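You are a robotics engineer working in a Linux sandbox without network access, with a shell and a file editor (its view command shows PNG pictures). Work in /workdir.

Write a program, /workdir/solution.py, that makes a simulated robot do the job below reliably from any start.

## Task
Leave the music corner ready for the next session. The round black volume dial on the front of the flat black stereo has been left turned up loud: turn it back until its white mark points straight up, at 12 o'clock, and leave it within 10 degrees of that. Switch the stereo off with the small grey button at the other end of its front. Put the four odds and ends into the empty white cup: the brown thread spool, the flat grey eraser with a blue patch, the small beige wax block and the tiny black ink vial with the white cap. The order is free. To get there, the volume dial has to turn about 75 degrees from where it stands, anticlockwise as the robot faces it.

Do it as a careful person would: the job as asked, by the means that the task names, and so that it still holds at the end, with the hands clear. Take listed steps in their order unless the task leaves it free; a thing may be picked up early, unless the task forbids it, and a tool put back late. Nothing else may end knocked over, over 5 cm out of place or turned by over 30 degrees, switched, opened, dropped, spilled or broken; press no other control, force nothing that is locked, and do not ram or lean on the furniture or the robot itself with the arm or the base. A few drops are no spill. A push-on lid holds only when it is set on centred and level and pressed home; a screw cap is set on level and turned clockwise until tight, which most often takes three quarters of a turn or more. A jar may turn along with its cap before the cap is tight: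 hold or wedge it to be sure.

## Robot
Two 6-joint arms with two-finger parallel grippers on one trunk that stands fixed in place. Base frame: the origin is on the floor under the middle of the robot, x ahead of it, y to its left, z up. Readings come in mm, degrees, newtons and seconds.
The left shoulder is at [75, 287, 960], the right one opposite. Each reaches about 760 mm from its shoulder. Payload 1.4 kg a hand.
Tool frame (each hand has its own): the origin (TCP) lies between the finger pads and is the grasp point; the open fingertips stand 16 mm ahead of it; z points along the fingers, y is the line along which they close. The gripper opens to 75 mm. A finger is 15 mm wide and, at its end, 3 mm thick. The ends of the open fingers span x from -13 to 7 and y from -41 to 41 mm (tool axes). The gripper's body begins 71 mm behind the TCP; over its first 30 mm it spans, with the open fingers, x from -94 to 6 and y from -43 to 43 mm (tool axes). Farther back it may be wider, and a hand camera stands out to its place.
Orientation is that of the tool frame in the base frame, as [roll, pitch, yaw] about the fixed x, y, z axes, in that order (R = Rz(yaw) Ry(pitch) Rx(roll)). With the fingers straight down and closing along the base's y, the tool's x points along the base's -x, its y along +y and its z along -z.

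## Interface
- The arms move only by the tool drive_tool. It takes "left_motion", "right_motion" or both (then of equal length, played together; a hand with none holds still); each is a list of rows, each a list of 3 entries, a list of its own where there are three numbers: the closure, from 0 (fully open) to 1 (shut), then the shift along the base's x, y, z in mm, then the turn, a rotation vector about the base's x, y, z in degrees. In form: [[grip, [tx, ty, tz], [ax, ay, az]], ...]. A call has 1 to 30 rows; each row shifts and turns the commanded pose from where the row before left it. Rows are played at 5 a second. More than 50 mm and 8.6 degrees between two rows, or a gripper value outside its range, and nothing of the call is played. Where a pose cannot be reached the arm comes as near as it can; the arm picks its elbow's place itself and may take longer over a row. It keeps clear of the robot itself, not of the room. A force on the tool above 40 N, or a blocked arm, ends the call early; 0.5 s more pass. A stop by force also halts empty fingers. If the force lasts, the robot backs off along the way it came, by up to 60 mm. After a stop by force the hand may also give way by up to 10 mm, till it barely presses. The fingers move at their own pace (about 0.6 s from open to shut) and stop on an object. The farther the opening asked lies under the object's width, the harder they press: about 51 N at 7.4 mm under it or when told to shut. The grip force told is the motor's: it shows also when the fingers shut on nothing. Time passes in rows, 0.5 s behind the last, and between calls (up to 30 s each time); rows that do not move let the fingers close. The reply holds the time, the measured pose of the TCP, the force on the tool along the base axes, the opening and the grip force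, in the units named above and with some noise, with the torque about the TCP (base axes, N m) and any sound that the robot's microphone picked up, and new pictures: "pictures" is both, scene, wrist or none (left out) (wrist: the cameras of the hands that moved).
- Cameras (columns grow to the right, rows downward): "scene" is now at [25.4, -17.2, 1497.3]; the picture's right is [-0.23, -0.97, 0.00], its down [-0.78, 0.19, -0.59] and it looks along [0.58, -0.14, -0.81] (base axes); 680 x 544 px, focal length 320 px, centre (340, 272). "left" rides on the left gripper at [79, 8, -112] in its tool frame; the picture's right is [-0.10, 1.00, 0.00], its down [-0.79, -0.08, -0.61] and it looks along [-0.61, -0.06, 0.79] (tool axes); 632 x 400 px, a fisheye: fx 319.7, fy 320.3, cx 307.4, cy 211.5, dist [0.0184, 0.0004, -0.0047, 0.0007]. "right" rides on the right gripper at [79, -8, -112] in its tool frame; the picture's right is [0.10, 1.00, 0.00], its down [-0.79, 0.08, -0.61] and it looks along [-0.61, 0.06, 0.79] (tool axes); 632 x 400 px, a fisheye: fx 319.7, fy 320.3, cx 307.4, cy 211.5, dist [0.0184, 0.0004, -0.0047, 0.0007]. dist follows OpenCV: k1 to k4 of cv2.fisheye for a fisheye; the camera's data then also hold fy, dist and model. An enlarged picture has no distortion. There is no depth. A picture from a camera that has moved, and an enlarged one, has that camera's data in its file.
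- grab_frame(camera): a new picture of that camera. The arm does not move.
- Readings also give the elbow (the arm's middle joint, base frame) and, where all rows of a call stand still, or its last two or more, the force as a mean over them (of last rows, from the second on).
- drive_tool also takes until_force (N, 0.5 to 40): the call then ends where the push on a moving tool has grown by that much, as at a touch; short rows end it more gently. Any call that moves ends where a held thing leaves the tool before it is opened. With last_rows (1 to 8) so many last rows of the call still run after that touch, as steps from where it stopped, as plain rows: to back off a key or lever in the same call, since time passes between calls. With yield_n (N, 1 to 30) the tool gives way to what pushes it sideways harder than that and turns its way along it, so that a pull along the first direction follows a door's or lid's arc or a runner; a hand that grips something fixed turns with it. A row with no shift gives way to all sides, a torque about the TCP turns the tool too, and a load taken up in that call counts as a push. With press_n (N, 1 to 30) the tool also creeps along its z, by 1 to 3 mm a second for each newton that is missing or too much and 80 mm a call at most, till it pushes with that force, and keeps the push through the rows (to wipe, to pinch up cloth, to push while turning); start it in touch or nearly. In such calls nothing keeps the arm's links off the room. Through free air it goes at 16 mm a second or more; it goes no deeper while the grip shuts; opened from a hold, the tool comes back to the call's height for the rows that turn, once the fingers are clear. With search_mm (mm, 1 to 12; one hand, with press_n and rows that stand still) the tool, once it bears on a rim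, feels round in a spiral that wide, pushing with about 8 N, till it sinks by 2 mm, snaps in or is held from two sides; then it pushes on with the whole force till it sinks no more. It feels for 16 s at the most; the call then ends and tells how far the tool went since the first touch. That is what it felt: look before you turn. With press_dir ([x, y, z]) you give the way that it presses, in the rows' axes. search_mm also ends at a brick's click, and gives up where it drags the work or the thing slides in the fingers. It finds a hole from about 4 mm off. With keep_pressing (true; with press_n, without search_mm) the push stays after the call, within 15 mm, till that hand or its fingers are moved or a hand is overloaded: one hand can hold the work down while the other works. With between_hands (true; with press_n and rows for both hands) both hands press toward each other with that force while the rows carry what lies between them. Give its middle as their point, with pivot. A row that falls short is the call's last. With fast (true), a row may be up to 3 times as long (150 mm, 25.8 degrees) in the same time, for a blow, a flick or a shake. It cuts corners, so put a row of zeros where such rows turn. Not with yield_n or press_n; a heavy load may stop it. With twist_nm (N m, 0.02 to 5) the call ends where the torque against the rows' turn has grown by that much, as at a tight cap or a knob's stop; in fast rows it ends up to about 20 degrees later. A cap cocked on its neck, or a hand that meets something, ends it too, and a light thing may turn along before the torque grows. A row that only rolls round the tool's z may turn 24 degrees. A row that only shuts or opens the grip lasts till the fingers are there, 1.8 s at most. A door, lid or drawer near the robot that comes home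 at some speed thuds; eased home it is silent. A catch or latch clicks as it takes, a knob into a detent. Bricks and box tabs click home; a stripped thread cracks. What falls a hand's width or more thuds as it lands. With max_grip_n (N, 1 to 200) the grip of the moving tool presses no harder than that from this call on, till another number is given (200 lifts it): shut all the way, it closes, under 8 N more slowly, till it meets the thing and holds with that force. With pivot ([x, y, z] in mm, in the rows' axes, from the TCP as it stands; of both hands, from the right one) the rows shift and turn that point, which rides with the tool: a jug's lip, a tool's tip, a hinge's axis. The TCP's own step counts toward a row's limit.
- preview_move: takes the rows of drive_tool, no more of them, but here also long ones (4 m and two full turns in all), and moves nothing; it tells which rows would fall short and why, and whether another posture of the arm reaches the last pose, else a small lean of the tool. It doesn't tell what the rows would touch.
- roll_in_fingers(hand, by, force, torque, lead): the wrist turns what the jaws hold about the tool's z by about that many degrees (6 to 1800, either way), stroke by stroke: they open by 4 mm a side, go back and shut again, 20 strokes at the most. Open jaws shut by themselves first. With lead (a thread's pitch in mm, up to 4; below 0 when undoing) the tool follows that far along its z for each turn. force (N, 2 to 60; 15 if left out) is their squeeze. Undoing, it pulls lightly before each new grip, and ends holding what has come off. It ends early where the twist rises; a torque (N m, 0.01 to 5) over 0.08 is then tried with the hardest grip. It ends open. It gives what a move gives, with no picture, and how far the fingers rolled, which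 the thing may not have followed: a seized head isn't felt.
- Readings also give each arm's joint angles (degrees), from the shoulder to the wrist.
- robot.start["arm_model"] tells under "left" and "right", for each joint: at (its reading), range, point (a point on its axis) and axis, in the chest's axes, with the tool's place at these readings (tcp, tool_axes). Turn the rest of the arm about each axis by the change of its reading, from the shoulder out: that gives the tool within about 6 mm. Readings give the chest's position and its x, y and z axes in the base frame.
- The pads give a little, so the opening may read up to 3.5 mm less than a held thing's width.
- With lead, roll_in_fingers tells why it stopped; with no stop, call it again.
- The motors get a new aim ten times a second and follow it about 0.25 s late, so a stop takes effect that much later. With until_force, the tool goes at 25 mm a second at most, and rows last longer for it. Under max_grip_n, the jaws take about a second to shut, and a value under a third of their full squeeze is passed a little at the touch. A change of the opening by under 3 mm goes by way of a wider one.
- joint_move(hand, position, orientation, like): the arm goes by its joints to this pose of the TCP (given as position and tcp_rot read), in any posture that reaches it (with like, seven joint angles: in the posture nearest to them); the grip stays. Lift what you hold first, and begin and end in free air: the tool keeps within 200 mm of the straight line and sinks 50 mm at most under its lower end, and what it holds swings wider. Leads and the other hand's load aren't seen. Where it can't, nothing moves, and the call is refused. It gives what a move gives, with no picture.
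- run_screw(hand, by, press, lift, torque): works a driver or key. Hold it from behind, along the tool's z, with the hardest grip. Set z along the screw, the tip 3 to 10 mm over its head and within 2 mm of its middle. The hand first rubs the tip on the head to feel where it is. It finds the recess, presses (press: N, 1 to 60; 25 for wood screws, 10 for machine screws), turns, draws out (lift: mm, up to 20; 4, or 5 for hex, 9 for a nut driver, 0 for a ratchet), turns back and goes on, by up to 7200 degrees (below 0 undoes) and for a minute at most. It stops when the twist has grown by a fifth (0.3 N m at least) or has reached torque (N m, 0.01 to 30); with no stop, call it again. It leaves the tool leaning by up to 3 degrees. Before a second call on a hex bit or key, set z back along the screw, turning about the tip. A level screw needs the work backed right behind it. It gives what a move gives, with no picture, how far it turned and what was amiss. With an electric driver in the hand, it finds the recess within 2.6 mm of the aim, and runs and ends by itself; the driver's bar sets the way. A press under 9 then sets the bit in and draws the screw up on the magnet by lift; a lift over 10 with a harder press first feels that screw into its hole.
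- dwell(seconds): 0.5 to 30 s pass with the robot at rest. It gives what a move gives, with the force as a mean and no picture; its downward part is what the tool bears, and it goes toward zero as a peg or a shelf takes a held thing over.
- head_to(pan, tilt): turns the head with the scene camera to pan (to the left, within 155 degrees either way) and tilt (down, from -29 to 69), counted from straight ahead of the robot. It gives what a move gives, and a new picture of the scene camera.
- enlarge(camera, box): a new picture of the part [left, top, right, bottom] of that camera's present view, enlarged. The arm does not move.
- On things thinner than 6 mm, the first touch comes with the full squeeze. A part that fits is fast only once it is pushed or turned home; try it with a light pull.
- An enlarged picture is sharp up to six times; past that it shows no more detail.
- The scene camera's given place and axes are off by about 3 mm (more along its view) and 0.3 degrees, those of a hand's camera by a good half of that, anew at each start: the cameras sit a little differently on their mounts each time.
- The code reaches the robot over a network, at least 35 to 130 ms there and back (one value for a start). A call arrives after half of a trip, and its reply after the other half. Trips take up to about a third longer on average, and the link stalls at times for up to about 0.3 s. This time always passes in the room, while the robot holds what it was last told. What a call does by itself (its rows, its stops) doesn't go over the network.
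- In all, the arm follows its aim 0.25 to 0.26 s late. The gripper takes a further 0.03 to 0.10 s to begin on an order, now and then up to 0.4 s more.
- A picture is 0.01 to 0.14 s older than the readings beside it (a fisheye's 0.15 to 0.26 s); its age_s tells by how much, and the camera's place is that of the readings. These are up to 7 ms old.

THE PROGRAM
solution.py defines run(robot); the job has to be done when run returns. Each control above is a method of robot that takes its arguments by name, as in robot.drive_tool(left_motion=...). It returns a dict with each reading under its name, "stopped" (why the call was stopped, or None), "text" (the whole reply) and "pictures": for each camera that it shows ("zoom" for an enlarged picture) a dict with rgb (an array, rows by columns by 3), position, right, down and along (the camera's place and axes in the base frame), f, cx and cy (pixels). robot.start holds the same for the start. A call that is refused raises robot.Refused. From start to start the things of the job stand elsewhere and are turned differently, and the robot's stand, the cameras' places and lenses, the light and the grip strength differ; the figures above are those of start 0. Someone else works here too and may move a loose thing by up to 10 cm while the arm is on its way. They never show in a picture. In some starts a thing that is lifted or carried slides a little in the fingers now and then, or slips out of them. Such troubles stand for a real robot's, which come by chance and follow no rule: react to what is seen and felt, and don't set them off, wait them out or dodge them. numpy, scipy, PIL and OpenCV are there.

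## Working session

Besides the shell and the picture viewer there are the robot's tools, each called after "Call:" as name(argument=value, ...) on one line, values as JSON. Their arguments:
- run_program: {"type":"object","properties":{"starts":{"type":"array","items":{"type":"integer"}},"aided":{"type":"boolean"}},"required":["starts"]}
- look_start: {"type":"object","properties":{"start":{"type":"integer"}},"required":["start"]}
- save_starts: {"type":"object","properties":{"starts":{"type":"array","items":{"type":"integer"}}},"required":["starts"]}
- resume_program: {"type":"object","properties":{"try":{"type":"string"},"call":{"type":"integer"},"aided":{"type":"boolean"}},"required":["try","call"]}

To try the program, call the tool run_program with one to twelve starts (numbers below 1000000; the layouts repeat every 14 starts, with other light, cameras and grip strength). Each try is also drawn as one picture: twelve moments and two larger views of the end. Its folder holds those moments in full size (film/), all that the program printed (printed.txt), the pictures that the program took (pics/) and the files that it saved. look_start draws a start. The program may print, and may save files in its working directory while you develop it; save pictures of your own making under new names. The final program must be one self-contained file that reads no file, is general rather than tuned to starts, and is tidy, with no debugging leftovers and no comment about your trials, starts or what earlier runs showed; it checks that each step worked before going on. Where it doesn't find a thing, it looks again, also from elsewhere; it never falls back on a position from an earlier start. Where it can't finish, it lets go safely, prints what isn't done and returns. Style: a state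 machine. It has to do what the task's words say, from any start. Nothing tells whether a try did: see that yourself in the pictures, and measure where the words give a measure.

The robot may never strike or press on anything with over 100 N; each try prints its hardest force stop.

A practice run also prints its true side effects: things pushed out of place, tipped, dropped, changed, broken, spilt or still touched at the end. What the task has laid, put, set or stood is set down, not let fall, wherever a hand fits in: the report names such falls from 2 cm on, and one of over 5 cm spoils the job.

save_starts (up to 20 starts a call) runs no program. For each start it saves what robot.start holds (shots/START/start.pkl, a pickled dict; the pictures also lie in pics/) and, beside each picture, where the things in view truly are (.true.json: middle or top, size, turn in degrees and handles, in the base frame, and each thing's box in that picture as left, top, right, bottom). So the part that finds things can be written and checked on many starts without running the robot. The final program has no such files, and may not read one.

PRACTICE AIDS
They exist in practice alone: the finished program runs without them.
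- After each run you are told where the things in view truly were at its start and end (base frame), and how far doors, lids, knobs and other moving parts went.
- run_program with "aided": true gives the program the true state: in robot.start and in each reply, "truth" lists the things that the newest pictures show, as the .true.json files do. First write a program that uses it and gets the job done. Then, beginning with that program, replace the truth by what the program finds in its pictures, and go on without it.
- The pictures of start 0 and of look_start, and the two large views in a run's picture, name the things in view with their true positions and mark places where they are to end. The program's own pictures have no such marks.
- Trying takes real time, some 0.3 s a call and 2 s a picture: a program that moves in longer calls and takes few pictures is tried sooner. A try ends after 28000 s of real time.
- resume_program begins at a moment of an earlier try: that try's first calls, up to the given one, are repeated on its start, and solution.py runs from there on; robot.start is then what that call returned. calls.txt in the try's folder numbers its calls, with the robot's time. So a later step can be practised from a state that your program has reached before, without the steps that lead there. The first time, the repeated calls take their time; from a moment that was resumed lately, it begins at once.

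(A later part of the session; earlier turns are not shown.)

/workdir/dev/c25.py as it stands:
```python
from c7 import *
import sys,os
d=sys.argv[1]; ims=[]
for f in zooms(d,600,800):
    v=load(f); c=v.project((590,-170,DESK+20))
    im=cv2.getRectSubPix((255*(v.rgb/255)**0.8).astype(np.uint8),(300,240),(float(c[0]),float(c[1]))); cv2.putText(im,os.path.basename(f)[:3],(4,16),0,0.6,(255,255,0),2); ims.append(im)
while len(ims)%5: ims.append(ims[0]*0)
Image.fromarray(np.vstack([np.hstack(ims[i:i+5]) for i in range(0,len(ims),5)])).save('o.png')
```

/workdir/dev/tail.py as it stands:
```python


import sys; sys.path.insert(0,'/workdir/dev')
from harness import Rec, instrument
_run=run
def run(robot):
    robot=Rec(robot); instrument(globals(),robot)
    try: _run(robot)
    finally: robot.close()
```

View /workdir/dev/o.png

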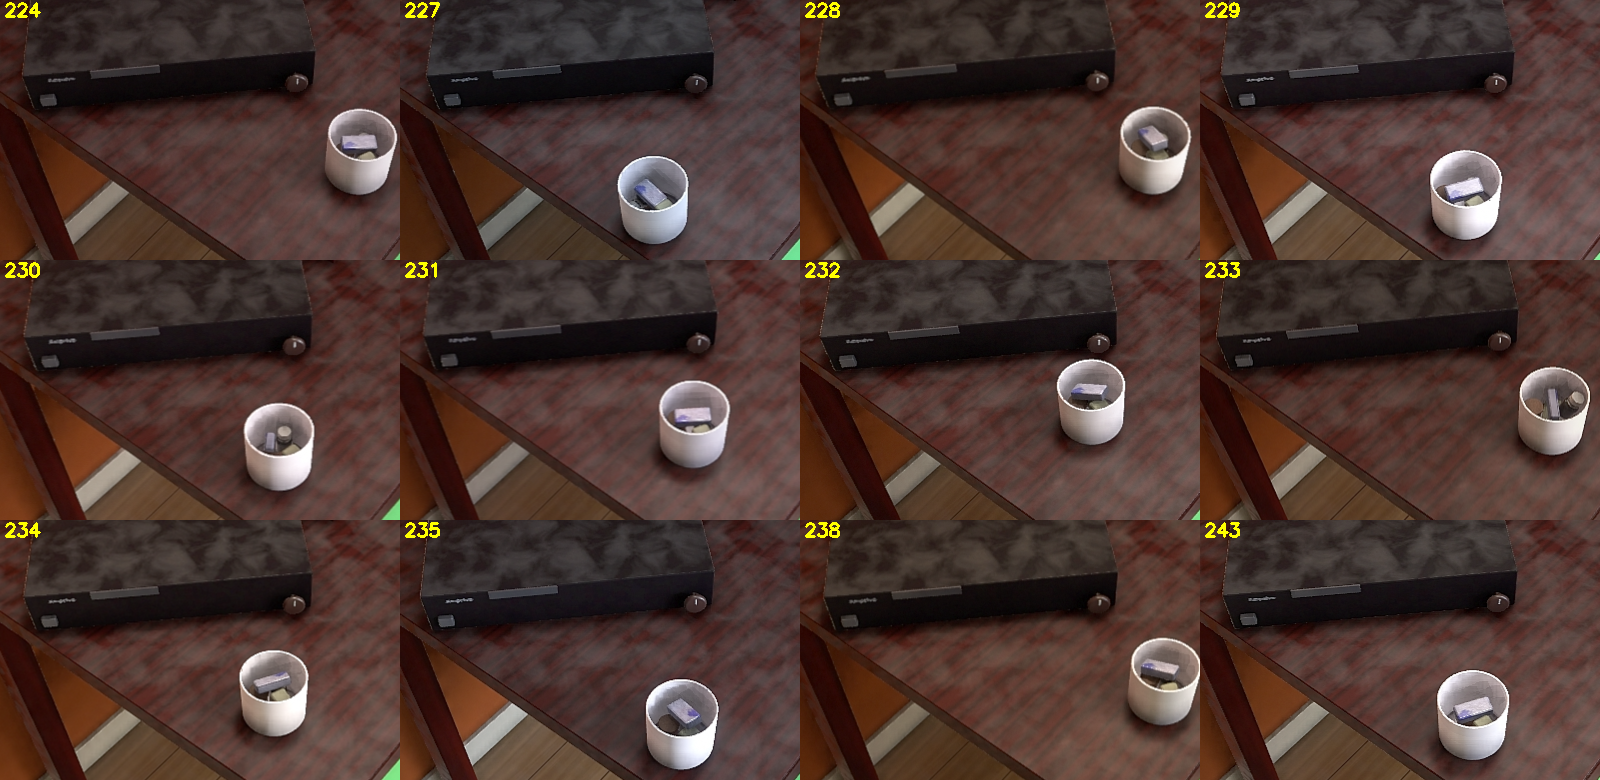

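```bash
cd /workdir/dev; for s in 229 243 233 230; do python3 c25.py ../runs/024_start$s; cp o.png o_$s.png; done; python3 -c "
from PIL import Image
for s in (229,243,233,230): print(Image.open(f'o_{s}.png').size)"; ls ../runs/024_start233; cat ../runs/024_start233/printed.txt; cat ../runs/024_start230/printed.txt
```

```text
(1500, 480)
(1500, 480)
(1500, 480)
(1500, 480)
calls.txt
film
film.png
pics
printed.txt
solution.py
The music corner is ready.
The music corner is ready.
```

View /workdir/dev/o_229.png

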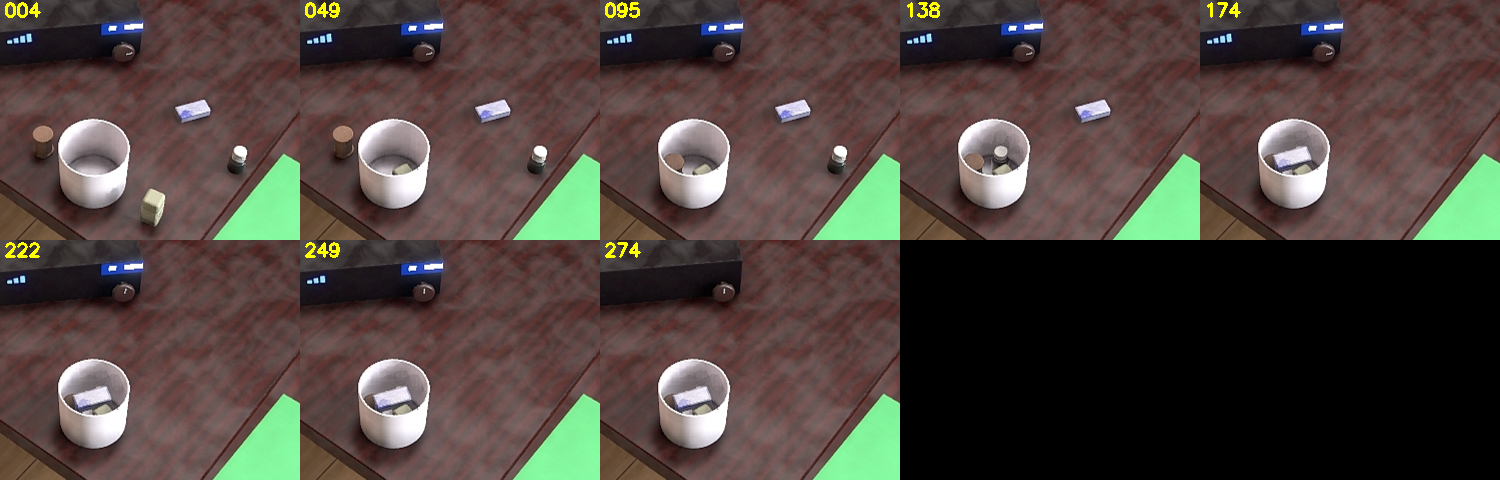

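View /workdir/dev/o_243.png

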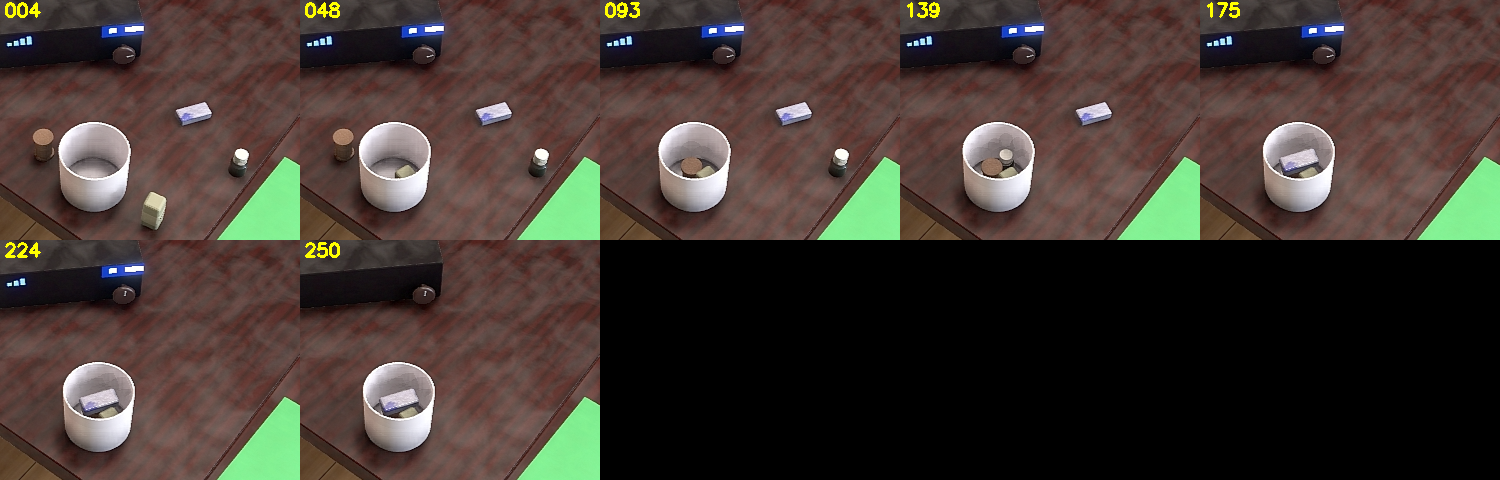

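View /workdir/dev/o_233.png

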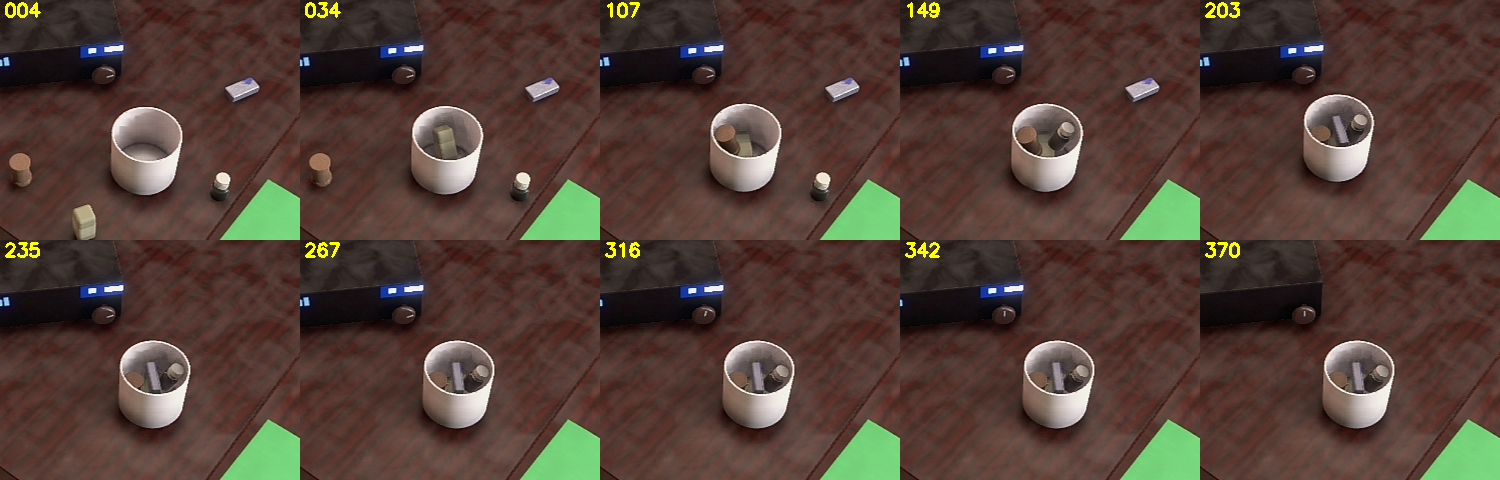

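```bash
cd /workdir; cut -c1-170 runs/024_start233/calls.txt | sed -n 1,40p; wc -l runs/024_start233/calls.txt
```

```text
1 2.3 s drive_tool
2 3.9 s drive_tool
3 5.1 s head_to
4 5.3 s enlarge
5 5.8 s enlarge
6 5.9 s enlarge
7 9.2 s drive_tool
8 12.6 s drive_tool
9 13.6 s dwell
10 13.7 s grab_frame
11 16.3 s drive_tool
12 17.3 s drive_tool
13 18.3 s dwell
14 18.4 s grab_frame
15 20.5 s drive_tool
16 21.5 s drive_tool
17 22.5 s drive_tool
18 23.2 s drive_tool
19 25.8 s drive_tool
20 28.6 s drive_tool
21 30.8 s drive_tool
22 31.9 s dwell
23 32.0 s grab_frame
24 34.4 s drive_tool
25 35.2 s drive_tool
26 36.3 s drive_tool
27 38.9 s drive_tool
28 40.0 s head_to
29 40.1 s enlarge
30 40.5 s enlarge
31 40.6 s enlarge
32 44.0 s drive_tool
33 45.1 s dwell
34 45.1 s grab_frame
35 48.9 s drive_tool
36 51.3 s drive_tool
37 52.4 s dwell
38 52.4 s grab_frame
39 56.1 s drive_tool
40 59.9 s drive_tool
335 runs/024_start233/calls.txt
```

```bash
cd /workdir; wc -l dev/parts/*.py parts/*.py 2>/dev/null; cat dev/build.sh dev/mk.sh
```

```text
  145 parts/p1_base.py
  263 parts/p2_vision.py
  109 parts/p3_desk.py
  205 parts/p4_arm.py
  185 parts/p5_plan.py
  431 parts/p6_job.py
 1338 total
#!/bin/sh
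cat /workdir/parts/p*.py > /workdir/dev/sol.py
#!/bin/sh
cd /workdir; sh dev/build.sh; cat dev/sol.py dev/tail.py > solution.py
```

```bash
cd /workdir; cat parts/p1_base.py parts/p4_arm.py
```

```text
"""Readies the music corner: four odds and ends into the cup, the dial to 12 o'clock, the stereo off.

The head camera finds each thing by its colours and outline. The arms are soft, so a hand's true pose is
found by matching the desk's grain in its camera with the head's picture. After each step the arms clear
the view and the head looks again; whatever it doesn't see done is taken up anew. Job is the state machine.
"""
import itertools
from collections import Counter, defaultdict
from dataclasses import dataclass
from functools import partial

import cv2
import numpy as np
from scipy.spatial.transform import Rotation

# Lengths are in mm, angles in degrees, all in the base frame unless said otherwise.
X, Y, Z = np.eye(3)
DESK = 760.0
WORK_AREA = (300.0, 900.0, -520.0, 320.0)  # x and y limits of the part of the desk that is searched

CUP_R, CUP_INNER_R, CUP_H, CUP_FLOOR = 42.0, 38.5, 72.0, 4.0
STEREO_W, STEREO_D, STEREO_H = 400.0, 260.0, 72.0
# Places on the stereo: depth behind its front, to the left of its middle, above the desk.
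DIAL_NECK, DIAL_R = 10.0, 16.0  # from the middle of the dial's head to the stereo's front; its radius
DIAL_SECTIONS = [(DIAL_R * np.cos(a), 8.5 * np.sin(a) - 1.5) for a in np.radians(range(-75, 76, 15))]
MARK_AHEAD = 6.5  # of the dial's middle
DIAL_AT = np.array([-DIAL_NECK, -171.0, 26.0])
BUTTON_AT = np.array([-3.0, 174.0, 26.0])
CASE_AT = np.array([STEREO_D / 2, 0.0, STEREO_H / 2])


def turn(vector):
    """Rotation matrices of rotation vectors."""
    return Rotation.from_rotvec(vector, degrees=True).as_matrix()


def spin(axis, angles):
    return turn(np.multiply.outer(np.asarray(angles, float), axis))


def rotvec(matrix):
    return Rotation.from_matrix(matrix).as_rotvec(degrees=True)


def norm(v):
    return np.linalg.norm(v, axis=-1)


def unit(v):
    return v / norm(v)[..., None]


def dot(a, b):
    return (a * b).sum(-1)


def heading(v):
    return np.degrees(np.arctan2(v[..., 1], v[..., 0]))


def grid(*values):
    return np.array(list(itertools.product(*values)), float)


def rings(*sections):
    """Points of a round body, from its (radius, height) sections."""
    angles = np.arange(24) * np.pi / 12
    return np.array([(r * np.cos(a), r * np.sin(a), z) for r, z in sections for a in angles])


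def block(size, bevel):
    """Points of a block with bevelled edges."""
    half = np.array(size) / 2
    return np.vstack([grid((-1, 1), (-1, 1), (-1, 1)) * (half - bevel * (1 - axis)) for axis in np.eye(3)])


# ---------------------------------------------------------------- the things

@dataclass
class Kind:
    size: tuple   # along its own x, y and z
    parts: tuple  # (colour, points about its middle) of each convex part
    rests: tuple  # (its own direction that points up, turns about the vertical worth trying, how unlikely that is)
    round: bool = False


HALF_TURN, FULL_TURN = range(0, 180, 15), range(0, 360, 20)
KINDS = {
    "cup": Kind((84, 84, 72), (("white", rings((39, -36), (CUP_R, -30), (CUP_R, 36))),), ((Z, (0,), 0),), True),
    "wax": Kind((22, 22, 47), (("beige", block((22, 22, 47), 2.0)),),
                ((Z, range(0, 90, 15), 0), (X, HALF_TURN, 0.04))),
    "spool": Kind((26, 26, 36), (("brown", rings((12.5, -18), (12.5, 18))),),
                  ((Z, (0,), 0), (X, HALF_TURN, 0.04)), True),
    "vial": Kind((22, 22, 37), (("black", rings((10.5, -18.5), (10.5, 1), (8, 6))),
                                ("cap", rings((8.7, 6), (8.7, 18.5)))),
                 ((Z, (0,), 0), (X, FULL_TURN, 0.04), (-Z, (0,), 0.08)), True),
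    "eraser": Kind((22, 45, 12), (("lilac", block((22, 45, 12), 1.0)),),
                   ((Z, HALF_TURN, 0), (X, HALF_TURN, 0.08), (Y, HALF_TURN, 0.12))),
    "stereo": Kind((0, STEREO_W, STEREO_H), (("panel", block((0, STEREO_W, STEREO_H), 0)),),
                   ((Z, range(-45, 46, 5), 0),)),
    "case": Kind((STEREO_D, STEREO_W, STEREO_H), (("", block((STEREO_D, STEREO_W, STEREO_H), 0)),), ()),
    "dial": Kind((10, 32, 32), (("", rings(*DIAL_SECTIONS)[:, ::-1]),), ()),
    "button": Kind((6, 22, 15), (("", block((6, 22, 15), 1.5)),), ()),
}


@dataclass
class Thing:
    name: str
    pos: np.ndarray
    rot: np.ndarray
    score: float = 0.0

    @property
    def kind(self):
        return KINDS[self.name]

    @property
    def points(self):
        return self.pos + np.vstack([points for _, points in self.kind.parts]) @ self.rot.T

    @property
    def upright(self):
        return abs(self.rot[2, 2]) > 0.7

    def moved(self, shift=0.0, by=0.0):
        return Thing(self.name, self.pos + shift, spin(Z, by) @ self.rot, self.score)

    def distance(self, points):
        """From points to the thing's surface; below 0 inside it."""
        local, half = np.abs((points - self.pos) @ self.rot), np.array(self.kind.size) / 2
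        out = np.stack([norm(local[..., :2]), local[..., 2]], -1) - half[1:] if self.kind.round else local - half
        return norm(np.maximum(out, 0)) + np.minimum(out.max(-1), 0)

    def place(self, offset):
        """A place given on the thing, its height counted from the desk."""
        return np.array([*self.pos[:2], DESK]) + self.rot @ offset


def resting(name, up, yaw):
    """The thing at rest on the desk with its own direction `up` pointing up, at x = y = 0."""
    lay = Rotation.align_vectors([Z], [up])[0].as_matrix()
    return Thing(name, Z * (DESK + abs(up @ KINDS[name].size) / 2), spin(Z, yaw) @ lay)



# ---------------------------------------------------------------- the arms

MIRROR = {"right": 1, "left": -1}
SHOULDER = {side: np.array([60.0, -300.0 * sign, 960.0]) for side, sign in MIRROR.items()}
LINKS = np.array([(20, 0, 0), (0, 0, 264), (-60, 0, 245), (0, 0, 73.9), (0, 0, 0), (44, 0, 166.4)])
JOINT_LOW, JOINT_HIGH = np.array([(-148, -88, 2, -88, 2, -118), (173, 118, 175, 88, 178, 118)])
CAMERA_AT = np.array([86.0, 0.0, -121.0])  # the middle of its housing, in the tool frame
FULL_OPENING, TIP = 75.0, 16.0  # the fingertips stand TIP ahead of the TCP
MOST_LEAD = np.array([10.0, 10.0, 20.0])  # of the command over the tool, when it puts a miss right
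STICKING = 6.0  # the joints may hold this much longer when a move begins
TRAVEL_Z = DESK + CUP_H + 25  # the hand and its load travel above this


def facing(azimuth, tilt, roll=0.0, bank=0.0):
    """Tool axes: the fingers lean by tilt from straight down toward the azimuth, and bank to the left."""
    return spin(Z, azimuth) @ spin(X, bank) @ spin(Y, 180 - np.asarray(tilt)) @ spin(Z, roll)


def joints(side, pos, rot):
    """Joint angles for tool poses, and how far these lie within reach (degrees or mm, whichever is less)."""
    wrist = pos - rot @ LINKS[5] - SHOULDER[side]
    out = unit(wrist * (1, 1, 0))
    across, along = np.cross(Z, out), rot[..., 2]
    link = unit(along - across * dot(along, across)[..., None])
    span = wrist - LINKS[3, 2] * link - LINKS[0, 0] * out
    upper, fore = norm(LINKS[1:3])
    bend = np.arccos(np.clip((dot(span, span) - upper ** 2 - fore ** 2) / (2 * upper * fore), -1, 1))
    lift = np.degrees(np.arctan2(dot(span, out), span[..., 2])
                      - np.arctan2(fore * np.sin(bend), upper + fore * np.cos(bend)))
    elbow = np.degrees(bend + np.arctan2(-LINKS[2, 0], LINKS[2, 2]))
    pitch = np.degrees(np.arctan2(dot(link, out), link[..., 2])) % 360 - lift - elbow
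    swing = np.degrees(np.arcsin(np.clip(dot(along, across), -1, 1)))
    hinge = np.cross(across, link)
    roll = np.degrees(np.arctan2(dot(rot[..., 0], np.cross(along, hinge)), dot(rot[..., 0], hinge)))
    sign = MIRROR[side]
    angles = np.stack([sign * heading(out), lift, elbow, pitch, 90 - sign * swing, sign * roll], -1)
    margin = np.minimum(angles - JOINT_LOW, JOINT_HIGH - angles).min(-1)
    return angles, np.minimum(margin, upper + fore - norm(span))


def tool_pose(side, angles):
    sign = MIRROR[side]
    pos, rot = SHOULDER[side], np.eye(3)
    for axis, angle, link in zip((sign * Z, Y, Y, Y, sign * X, sign * Z), angles - (0, 0, 0, 0, 90, 0), LINKS):
        rot = rot @ spin(axis, angle)
        pos = pos + rot @ link
    return pos, rot


def finger_points(opening, sign, levels=(16, 10, 3, -5, -13, -21, -30, -40, -50, -60, -73)):
    """Points on one finger, a wedge that grows toward the hand; in the tool frame."""
    points = []
    for z in levels:
        back = np.interp(-z, (-16, 0, 20, 40, 50, 60, 71), (-11, -14, -30, -48, -61, -86, -94))
        points.append(grid(np.linspace(back, 6, int(6 - back) // 14 + 2),
                           sign * (opening / 2 + np.array([0, 3 + 0.31 * (TIP - z)])), [z]))
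    return np.vstack(points)


def body_points(half_width=46):
    return grid(np.linspace(-94, 6, 7), np.linspace(-half_width, half_width, 7), (-72, -85, -100))


def hand_points(side, opening):
    """Points on the fingers, the gripper's body, its motor and its camera; in the tool frame."""
    motor = rings((29, -115), (29, -140), (36, -170), (36, -200))[::2] - 44 * X
    camera = block((30, 32, 30), 6) + CAMERA_AT - 8 * MIRROR[side] * Y
    stalk = grid(np.arange(0, 70, 14), [0], [-118])
    return np.vstack([finger_points(opening, 1), finger_points(opening, -1), body_points(), motor, camera, stalk])


def carried(points, pos, rot):
    """Points of the tool frame in the base frame, for one pose or many."""
    return pos[..., None, :] + points @ np.swapaxes(rot, -1, -2)


def lifted(pos, rot, hanging=TIP):
    """The place straight above at which the fingers, with what hangs below them, and the camera can travel."""
    camera = (rot @ CAMERA_AT)[..., 2] - 20
    height = np.maximum(TRAVEL_Z + np.maximum(hanging, -camera), pos[..., 2])
    return pos * (1, 1, 0) + height[..., None] * Z


class Arm:
    """One arm. Poses are true ones: the readings put right by what the hand's camera last showed."""

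    def __init__(self, robot, side):
        self.robot, self.side = robot, side
        self.bend, self.offset, self.closure = np.eye(3), np.zeros(3), 0.0
        self.load = None  # what the fingers hold, in the tool frame
        self._note(robot.start)
        self.aim = self.read

    def _note(self, reply):
        self.reply = reply
        self.read = (np.array(reply[self.side + "_position"], float),
                     Rotation.from_euler("xyz", reply[self.side + "_tcp_rot"], degrees=True).as_matrix())
        self.opening = reply[self.side + "_opening"]

    @property
    def pos(self):
        return self.read[0] + self.offset

    @property
    def rot(self):
        return self.read[1] @ self.bend

    def as_read(self, pos, rot):
        return pos - self.offset, rot @ self.bend.T

    def reach(self, pos, rot):
        return joints(self.side, *self.as_read(pos, rot))[1]

    def _drive(self, aims, pace=40.0, rest=0, **options):
        """Leads the command through these poses. False if the move was stopped."""
        rows = []
        for pos, rot in aims:
            shift, by = pos - self.aim[0], rotvec(rot @ self.aim[1].T)
            count = int(max(norm(shift) / pace, norm(by) / 7)) + 1
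            rows += [[self.closure, (shift / count).tolist(), (by / count).tolist()]] * count
            self.aim = pos, rot
        rows += [[self.closure, [0, 0, 0], [0, 0, 0]]] * rest
        for first in range(0, len(rows), 30):
            self._note(self.robot.drive_tool(**{self.side + "_motion": rows[first:first + 30]}, **options))
            if self.reply["stopped"] or "out of reach" in self.reply["text"]:
                self.aim = self.read
                return False
        return True

    def go(self, pos, rot, pace=25.0, **options):
        """Along a straight line."""
        return self._drive([self.as_read(pos, rot)], pace, **options)

    def nudge(self, shift, pace=10.0, **options):
        return self._drive([(self.aim[0] + shift, self.aim[1])], pace, **options)

    def travel(self, pos, rot):
        """Through free air, with all joints turning evenly."""
        goal = self.as_read(pos, rot)
        start, end = joints(self.side, *self.aim)[0], joints(self.side, *goal)[0]
        count = int(np.abs(end - start).max() / 6) + 1
        way = [tool_pose(self.side, start + (end - start) * step / count) for step in range(1, count)]
        return self._drive(way + [goal])

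    def _correct(self, miss):
        """A step toward making good a miss that never leads the command far from the tool, as it may be touching."""
        lead = self.aim[0] - self.read[0]
        return np.clip(np.clip(0.75 * miss, -6, 6), np.minimum(-MOST_LEAD - lead, 0), np.maximum(MOST_LEAD - lead, 0))

    def settle(self, pos, within, tries=6):
        """Works against the joints' friction till the TCP is this near, along x, y and z."""
        for _ in range(tries):
            if (np.abs(pos - self.pos) < within).all() or not self.nudge(self._correct(pos - self.pos)):
                break

    def advance(self, pos, way, step, slack):
        """Along `way` to pos, in steps that put the drift right.

        Ends early at a click, or at a touch: where the tool stays behind while its command goes on by `slack`."""
        behind = -STICKING
        for _ in range(24):
            miss = pos - self.pos
            if miss @ way < 1.2 or behind > slack:
                break
            ahead = np.clip(miss @ way, 2.5, step)
            moved = self.nudge(ahead * way + self._correct(miss - (miss @ way) * way))
            if not moved or "click" in self.reply["text"]:
                break
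            gained = (miss - (pos - self.pos)) @ way
            behind = 0.0 if gained > 0.6 * ahead else behind + ahead - gained

    def rise(self, hanging=TIP):
        """Straight up to travelling height; a second time if the command lay lower than was thought."""
        top = lifted(self.pos, self.rot, hanging)
        for _ in range(2):
            self._drive([(place - self.offset, self.aim[1]) for place in (self.pos + 15 * Z, top + 15 * Z)], 12.0)
            if self.pos[2] > top[2] - 6:
                break
            self.aim = self.read

    def swing(self, centre, by):
        """Turns the tool about a point, by a rotation vector."""
        arm = self.pos - centre
        return self._drive([(self.aim[0] + turn(by * part) @ arm - arm, turn(by * part) @ self.aim[1])
                            for part in np.arange(1, 5) / 4])

    def open_to(self, opening, **options):
        self.closure = float(np.clip(1 - opening / FULL_OPENING, 0, 1))
        return self._drive([self.aim], rest=1, **options)

    def look(self, desk, things):
        """The hand camera's view, and whether the desk's grain told where the hand truly is."""
        self._note(self.robot.dwell(seconds=0.5))
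        view = View(self.robot.grab_frame(camera=self.side)["pictures"][self.side])
        parts = [finger_points(self.opening, 1), finger_points(self.opening, -1), body_points(60)]
        for part in parts + ([self.load.points] if self.load else []):
            view.clear *= 1 - cv2.dilate(view.outline(carried(part, *self.read)), np.ones((9, 9), np.uint8))
        error = desk.locate(view, self.read[0], things)
        if error is not None:
            self.bend, self.offset = self.read[1].T @ error[0] @ self.read[1], error[1]
        else:
            by = self.rot @ self.read[1].T
            view.pos, view.rot = self.pos + by @ (view.pos - self.read[0]), by @ view.rot
        return view, error is not None
```

```bash
cd /workdir; cat parts/p5_plan.py
```

```text
# ---------------------------------------------------------------- choosing poses

RIGHT_LIMIT = -470.0           # the rack stands beyond this y
HEAD = np.array([25.0, -10.0, 1497.0])
PAD = np.array([-2.0, 0.0, 6.0])  # the middle of the hold, in the tool frame
HANGING = 45.0                 # a load reaches at most this far below the TCP
STROKE = 18.0                  # the dial is turned by this much at a time
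RUN_UP = 28.0                  # the last part of the way to the dial
PILE = 47.0                    # above this height in the cup, only a touch ends the way down
# Each thing's spot in the cup: how far from its middle, and which way as seen from the right shoulder.
SPOTS = {"wax": (18, 180), "spool": (19, 58), "vial": (20, -58), "eraser": (7, 0)}


@dataclass
class Pose:
    pos: np.ndarray
    rot: np.ndarray
    opening: float
    gap: float = 0.0    # to the nearest obstacle
    width: float = 0.0  # of what the fingers are to shut on


def clearance(points, pos, rot, obstacles):
    """For each pose, the least distance from these points of the tool to the desk, the rack or an obstacle.

    The fingertips may come down to the desk."""
    floor, gaps = np.where(points[:, 2] > -15, -np.inf, DESK), []
    for first in range(0, len(pos), 200):
        cloud = carried(points, pos[first:first + 200], rot[first:first + 200])
        each = [cloud[..., 2] - floor, cloud[..., 1] - RIGHT_LIMIT] + [thing.distance(cloud) for thing in obstacles]
        gaps.append(np.min(each, (0, 2)))
    return np.concatenate(gaps or [[]])


def vantage(arm, pose, hanging=TIP):
    """A place at travelling height from which the hand's camera sees where the pose is."""
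    above = lifted(pose.pos, pose.rot, hanging)
    back = above - 0.45 * (above - pose.pos)[2] * unit(pose.rot[:, 2] * (1, 1, 0))
    return back if arm.reach(back, pose.rot) > 2 else above


def plan_pick(arm, thing, obstacles):
    """A grasp from above that closes on two opposite sides; None if there is none."""
    ways = grid(range(-84, 85, 6), range(12, 65, 4), [0], range(-12, 13, 6))
    rot = spin(Z, heading(thing.pos - SHOULDER[arm.side])) @ facing(*ways.T)
    size, closing = np.array(thing.kind.size), np.abs(rot[..., 1] @ thing.rot).clip(0, 1)
    if thing.kind.round:
        slant = np.degrees(np.arcsin(closing[:, 2]))
        sides = [(size[0], slant, 15)] + ([] if thing.upright else [(size[2], 90 - slant, 15)])
    else:  # a long thing turns square between the fingers even from far askew
        level = np.flatnonzero(abs(thing.rot[2]) < 0.7)
        sides = [(size[k], np.degrees(np.arccos(closing[:, k])), 46 if size[level].max() > 1.5 * size[k] else 30)
                 for k in level]
    if thing.name == "vial":  # by its body, not by its cap
        hold = thing.pos - (0 if thing.rot[2, 2] > 0.7 else 8) * (1 - closing[:, 2:]) * thing.rot[:, 2]
    else:
        hold = thing.pos + max(0.0, thing.pos[2] - DESK - 9) * Z
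    best, least = None, np.inf
    for (width, askew, limit), extra in itertools.product(sides, (16, 28, 40)):
        if width + extra > FULL_OPENING:
            continue
        points, pos = hand_points(arm.side, width + extra), hold - rot @ PAD
        pos[:, 2] += np.maximum(DESK + 2 - carried(points[points[:, 2] > 0], pos, rot)[..., 2].min(1), 0)
        reach = np.minimum(arm.reach(pos - 8 * Z, rot), arm.reach(lifted(pos, rot, HANGING), rot))
        spare = extra - (0 if thing.kind.round else 0.3 * askew + 0.005 * askew ** 2)
        tips = [carried(finger_points(width, sign, [TIP]), pos, rot)[..., 2].min(1) for sign in (1, -1)]
        bite = thing.points[:, 2].max() - np.maximum(*tips)  # how far both fingertips reach below its top
        chosen = np.flatnonzero((reach > 4) & (askew < limit) & (spare > 12) & (bite > 4))
        gap = clearance(points, pos[chosen], rot[chosen], obstacles)
        awkward = (0.2 * askew + 0.3 * abs(ways[:, 3]) + 0.12 * abs(ways[:, 1] - 30) + 0.02 * abs(ways[:, 0])
                   - 0.5 * np.minimum(reach, 14) + 0.4 * width - 0.25 * np.minimum(spare, 26) + 0.05 * extra)
        cost = np.where(gap > 2, (awkward - np.minimum(bite, 9))[chosen] - 1.5 * np.minimum(gap, 14), np.inf)
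        if len(cost) and cost.min() < least:
            k = cost.argmin()
            best, least = Pose(pos[chosen[k]], rot[chosen[k]], width + extra, gap[k], width), cost[k]
    return best


def held(thing, pos, rot, width):
    """The thing in the frame of a tool that has shut on it to that width: centred and square between the fingers."""
    local = rot.T @ thing.rot
    if thing.kind.round and abs(local[1, 2]) < 0.7:
        across = unit(Y - local[:, 2] * local[1, 2])
    else:
        k = (np.abs(local[1]) - np.abs(np.array(thing.kind.size) - width) / 20).argmax()
        across = local[:, k] * np.sign(local[1, k])
    square = Rotation.align_vectors([Y], [across])[0].as_matrix()
    return Thing(thing.name, rot.T @ (thing.pos - pos) * (1, 0, 1), square @ local)


def plan_place(arm, width, cup, taken, obstacles):
    """Where to let go in the cup: low, near the load's own spot, and beside what is there or else on top of it."""
    ways = grid(range(-60, 61, 12), range(14, 55, 4), [0], range(-12, 13, 12))
    rot = spin(Z, heading(cup.pos - SHOULDER[arm.side])) @ facing(*ways.T)
    foot = (rot @ arm.load.pos) * (1, 1, 0) + (arm.load.points @ rot.mT)[..., 2].min(1)[:, None] * Z
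    middle = cup.pos * (1, 1, 0) + (DESK + CUP_FLOOR) * Z
    reach = np.minimum(arm.reach(middle - foot, rot), arm.reach(lifted(middle - foot, rot, HANGING), rot))
    ways, rot, foot, reach = (values[reach > 0] for values in (ways, rot, foot, reach))
    opening = width + 7
    fingers = np.vstack([finger_points(opening, sign, np.arange(TIP, -56, -4))[1::2] for sign in (1, -1)])
    hand, body = carried(fingers, -foot, rot), carried(arm.load.points, -foot, rot)
    lean = np.degrees(np.arccos(np.abs((rot @ arm.load.rot)[:, 2]).max(1).clip(0, 1)))
    awkward = 0.25 * lean + 0.03 * abs(ways[:, 0]) + 0.1 * abs(ways[:, 3]) - 0.4 * np.minimum(reach, 18)
    radius, bearing = SPOTS[arm.load.name]
    own = spin(Z, heading(cup.pos - SHOULDER["right"]) + bearing) @ (radius * X)
    options = []
    for spot in own + grid(np.arange(-15, 16, 3), np.arange(-15, 16, 3), [0]):
        outside = norm((hand + spot)[..., :2]) > CUP_INNER_R - 3
        above = lowest = np.where(outside, CUP_H - CUP_FLOOR - hand[..., 2], 0).max(1)
        wall = CUP_INNER_R - norm((body + spot)[..., :2]).max(1)
        room = np.full(len(rot), 8.0)
        for other, radius, height in taken:
            beside = np.minimum(norm((body + spot - other)[..., :2]).min(1), norm(spot - other) - 10) - radius
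            over = norm((hand + spot - other)[..., :2]) < radius + 1
            above = np.maximum(above, np.where(over, height - hand[..., 2], 0).max(1))
            above = np.maximum(above, np.where(beside < 0, height, 0))
            room = np.minimum(room, beside)
        cost = awkward + 0.2 * above + 0.6 * np.maximum(above - 15, 0) - 2 * np.minimum(wall, 6)
        cost += 1.2 * norm(spot - own) - 2 * np.minimum(room, 5)
        above = np.maximum(lowest, np.minimum(above, PILE))
        options += [(cost[k], k, spot + above[k] * Z) for k in np.argsort(cost)[:12] if wall[k] > 3]
    points = hand_points(arm.side, opening)
    for _, k, spot in sorted(options, key=lambda option: option[0]):
        pos = middle + spot - foot[k]
        gap = clearance(points[points[:, 2] < -65], pos[None], rot[k][None], [cup, *obstacles])[0]
        if gap > 8 and min(arm.reach(pos - 8 * Z, rot[k]), arm.reach(lifted(pos, rot[k], HANGING), rot[k])) > 4:
            return Pose(pos, rot[k], opening, gap, width)
    return None


def plan_shift(arm, cup, shift, obstacles):
    """A hold on the cup's wall, just under its rim, by which it can be shifted; None if there is none."""
    azimuth, tilt, side = grid(range(-60, 61, 10), range(16, 49, 4), (-1, 1)).T
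    rot = spin(Z, heading(cup.pos - SHOULDER[arm.side])) @ facing(azimuth, tilt)
    pos = cup.pos + (CUP_H / 2 - 4) * Z + (CUP_R - 2) * side[:, None] * rot[..., 1] - rot @ PAD
    opening = 24.0
    points = hand_points(arm.side, opening)
    gap = np.minimum(*[clearance(points, pos + end, rot, obstacles) for end in (0, shift)])
    reach = np.min([arm.reach(place, rot) for end in (0, shift)
                    for place in (pos + end - 8 * Z, lifted(pos + end, rot))], 0)
    k = (-np.minimum(gap, 16) - np.minimum(reach, 14) + 0.1 * abs(tilt - 24) + 0.04 * abs(azimuth)).argmin()
    return Pose(pos[k], rot[k], opening, gap[k], CUP_R - CUP_INNER_R) if min(gap[k], reach[k]) > 4 else None


def way_in(rot, dial):
    """The direction in which the fingers come to the dial: steeply, so that they pass on either side of it."""
    return unit(rot[..., 2] - 0.4 * dial.rot[:, 0])


def plan_pinch(arm, dial, obstacles):
    """A square hold on the dial's rim, at the middle of a stroke; None if there is none."""
    axis, opening = dial.rot[:, 0], 2 * DIAL_R + 13
    roll, tilt, askew = grid(range(-48, 49, 6), range(42, 57, 2), range(-9, 10, 3)).T
    rot = dial.rot @ spin(X, roll) @ facing(askew, tilt)
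    points = hand_points(arm.side, opening)
    tips, rest = grid((-4, 6), (-opening / 2 - 3, opening / 2 + 3), [TIP]), points[points[:, 2] < -15]
    offset = -rot @ (-1, 0, 12)
    offset += (DIAL_NECK - 2.5 - (carried(tips, offset, rot) @ axis).max(1))[:, None] * axis
    poses = [(dial.pos + (offset - back * way_in(rot, dial)) @ end.T, end @ rot)
             for end in spin(axis, (-STROKE / 2, STROKE / 2)) for back in (0, RUN_UP)]
    reach = np.min([arm.reach(*pose) for pose in poses] + [arm.reach(lifted(*poses[1]), poses[1][1])], 0)
    chosen = np.flatnonzero(reach > 4)
    loose = [thing for thing in obstacles if thing.name != "case"]
    gap = np.min([clearance(rest, pos[chosen], axes[chosen], loose) for pos, axes in poses], 0)
    sight_line = dial.pos + np.outer(np.arange(20, 120, 8), unit(HEAD - dial.pos))  # the mark has to show as well
    gap = np.minimum(gap, min(thing.distance(sight_line).min() for thing in loose) - 6)
    awkward = 0.7 * abs(askew) + 0.04 * abs(roll) + 0.2 * abs(tilt - 48) - np.minimum(reach, 12)
    if not len(chosen) or gap.max() < 3:
        return None
    k = (awkward[chosen] - 1.5 * np.minimum(gap, 14)).argmin()
    return Pose(dial.pos + offset[chosen[k]], rot[chosen[k]], opening, gap[k], 2 * DIAL_R)


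def plan_press(arm, button, obstacles):
    """The shut fingertips on the button, the hand on its side with its camera toward the desk."""
    ways = grid(range(-20, 21, 5), range(55, 76, 3), [-90 * MIRROR[arm.side]])
    rot = button.rot @ facing(*ways.T)
    pos = button.pos - 3 * button.rot[:, 0] - rot @ (1, 0, TIP)
    points = hand_points(arm.side, 0)
    gap = clearance(points[points[:, 2] < -15], pos, rot, obstacles)
    reach = np.minimum(arm.reach(pos + 12 * button.rot[:, 0], rot), arm.reach(lifted(pos, rot), rot))
    k = (-np.minimum(gap, 16) - np.minimum(reach, 14) + 0.1 * abs(ways[:, 0]) - 0.2 * ways[:, 1]).argmin()
    return Pose(pos[k], rot[k], 0.0, gap[k]) if min(gap[k], reach[k]) > 3 else None
```

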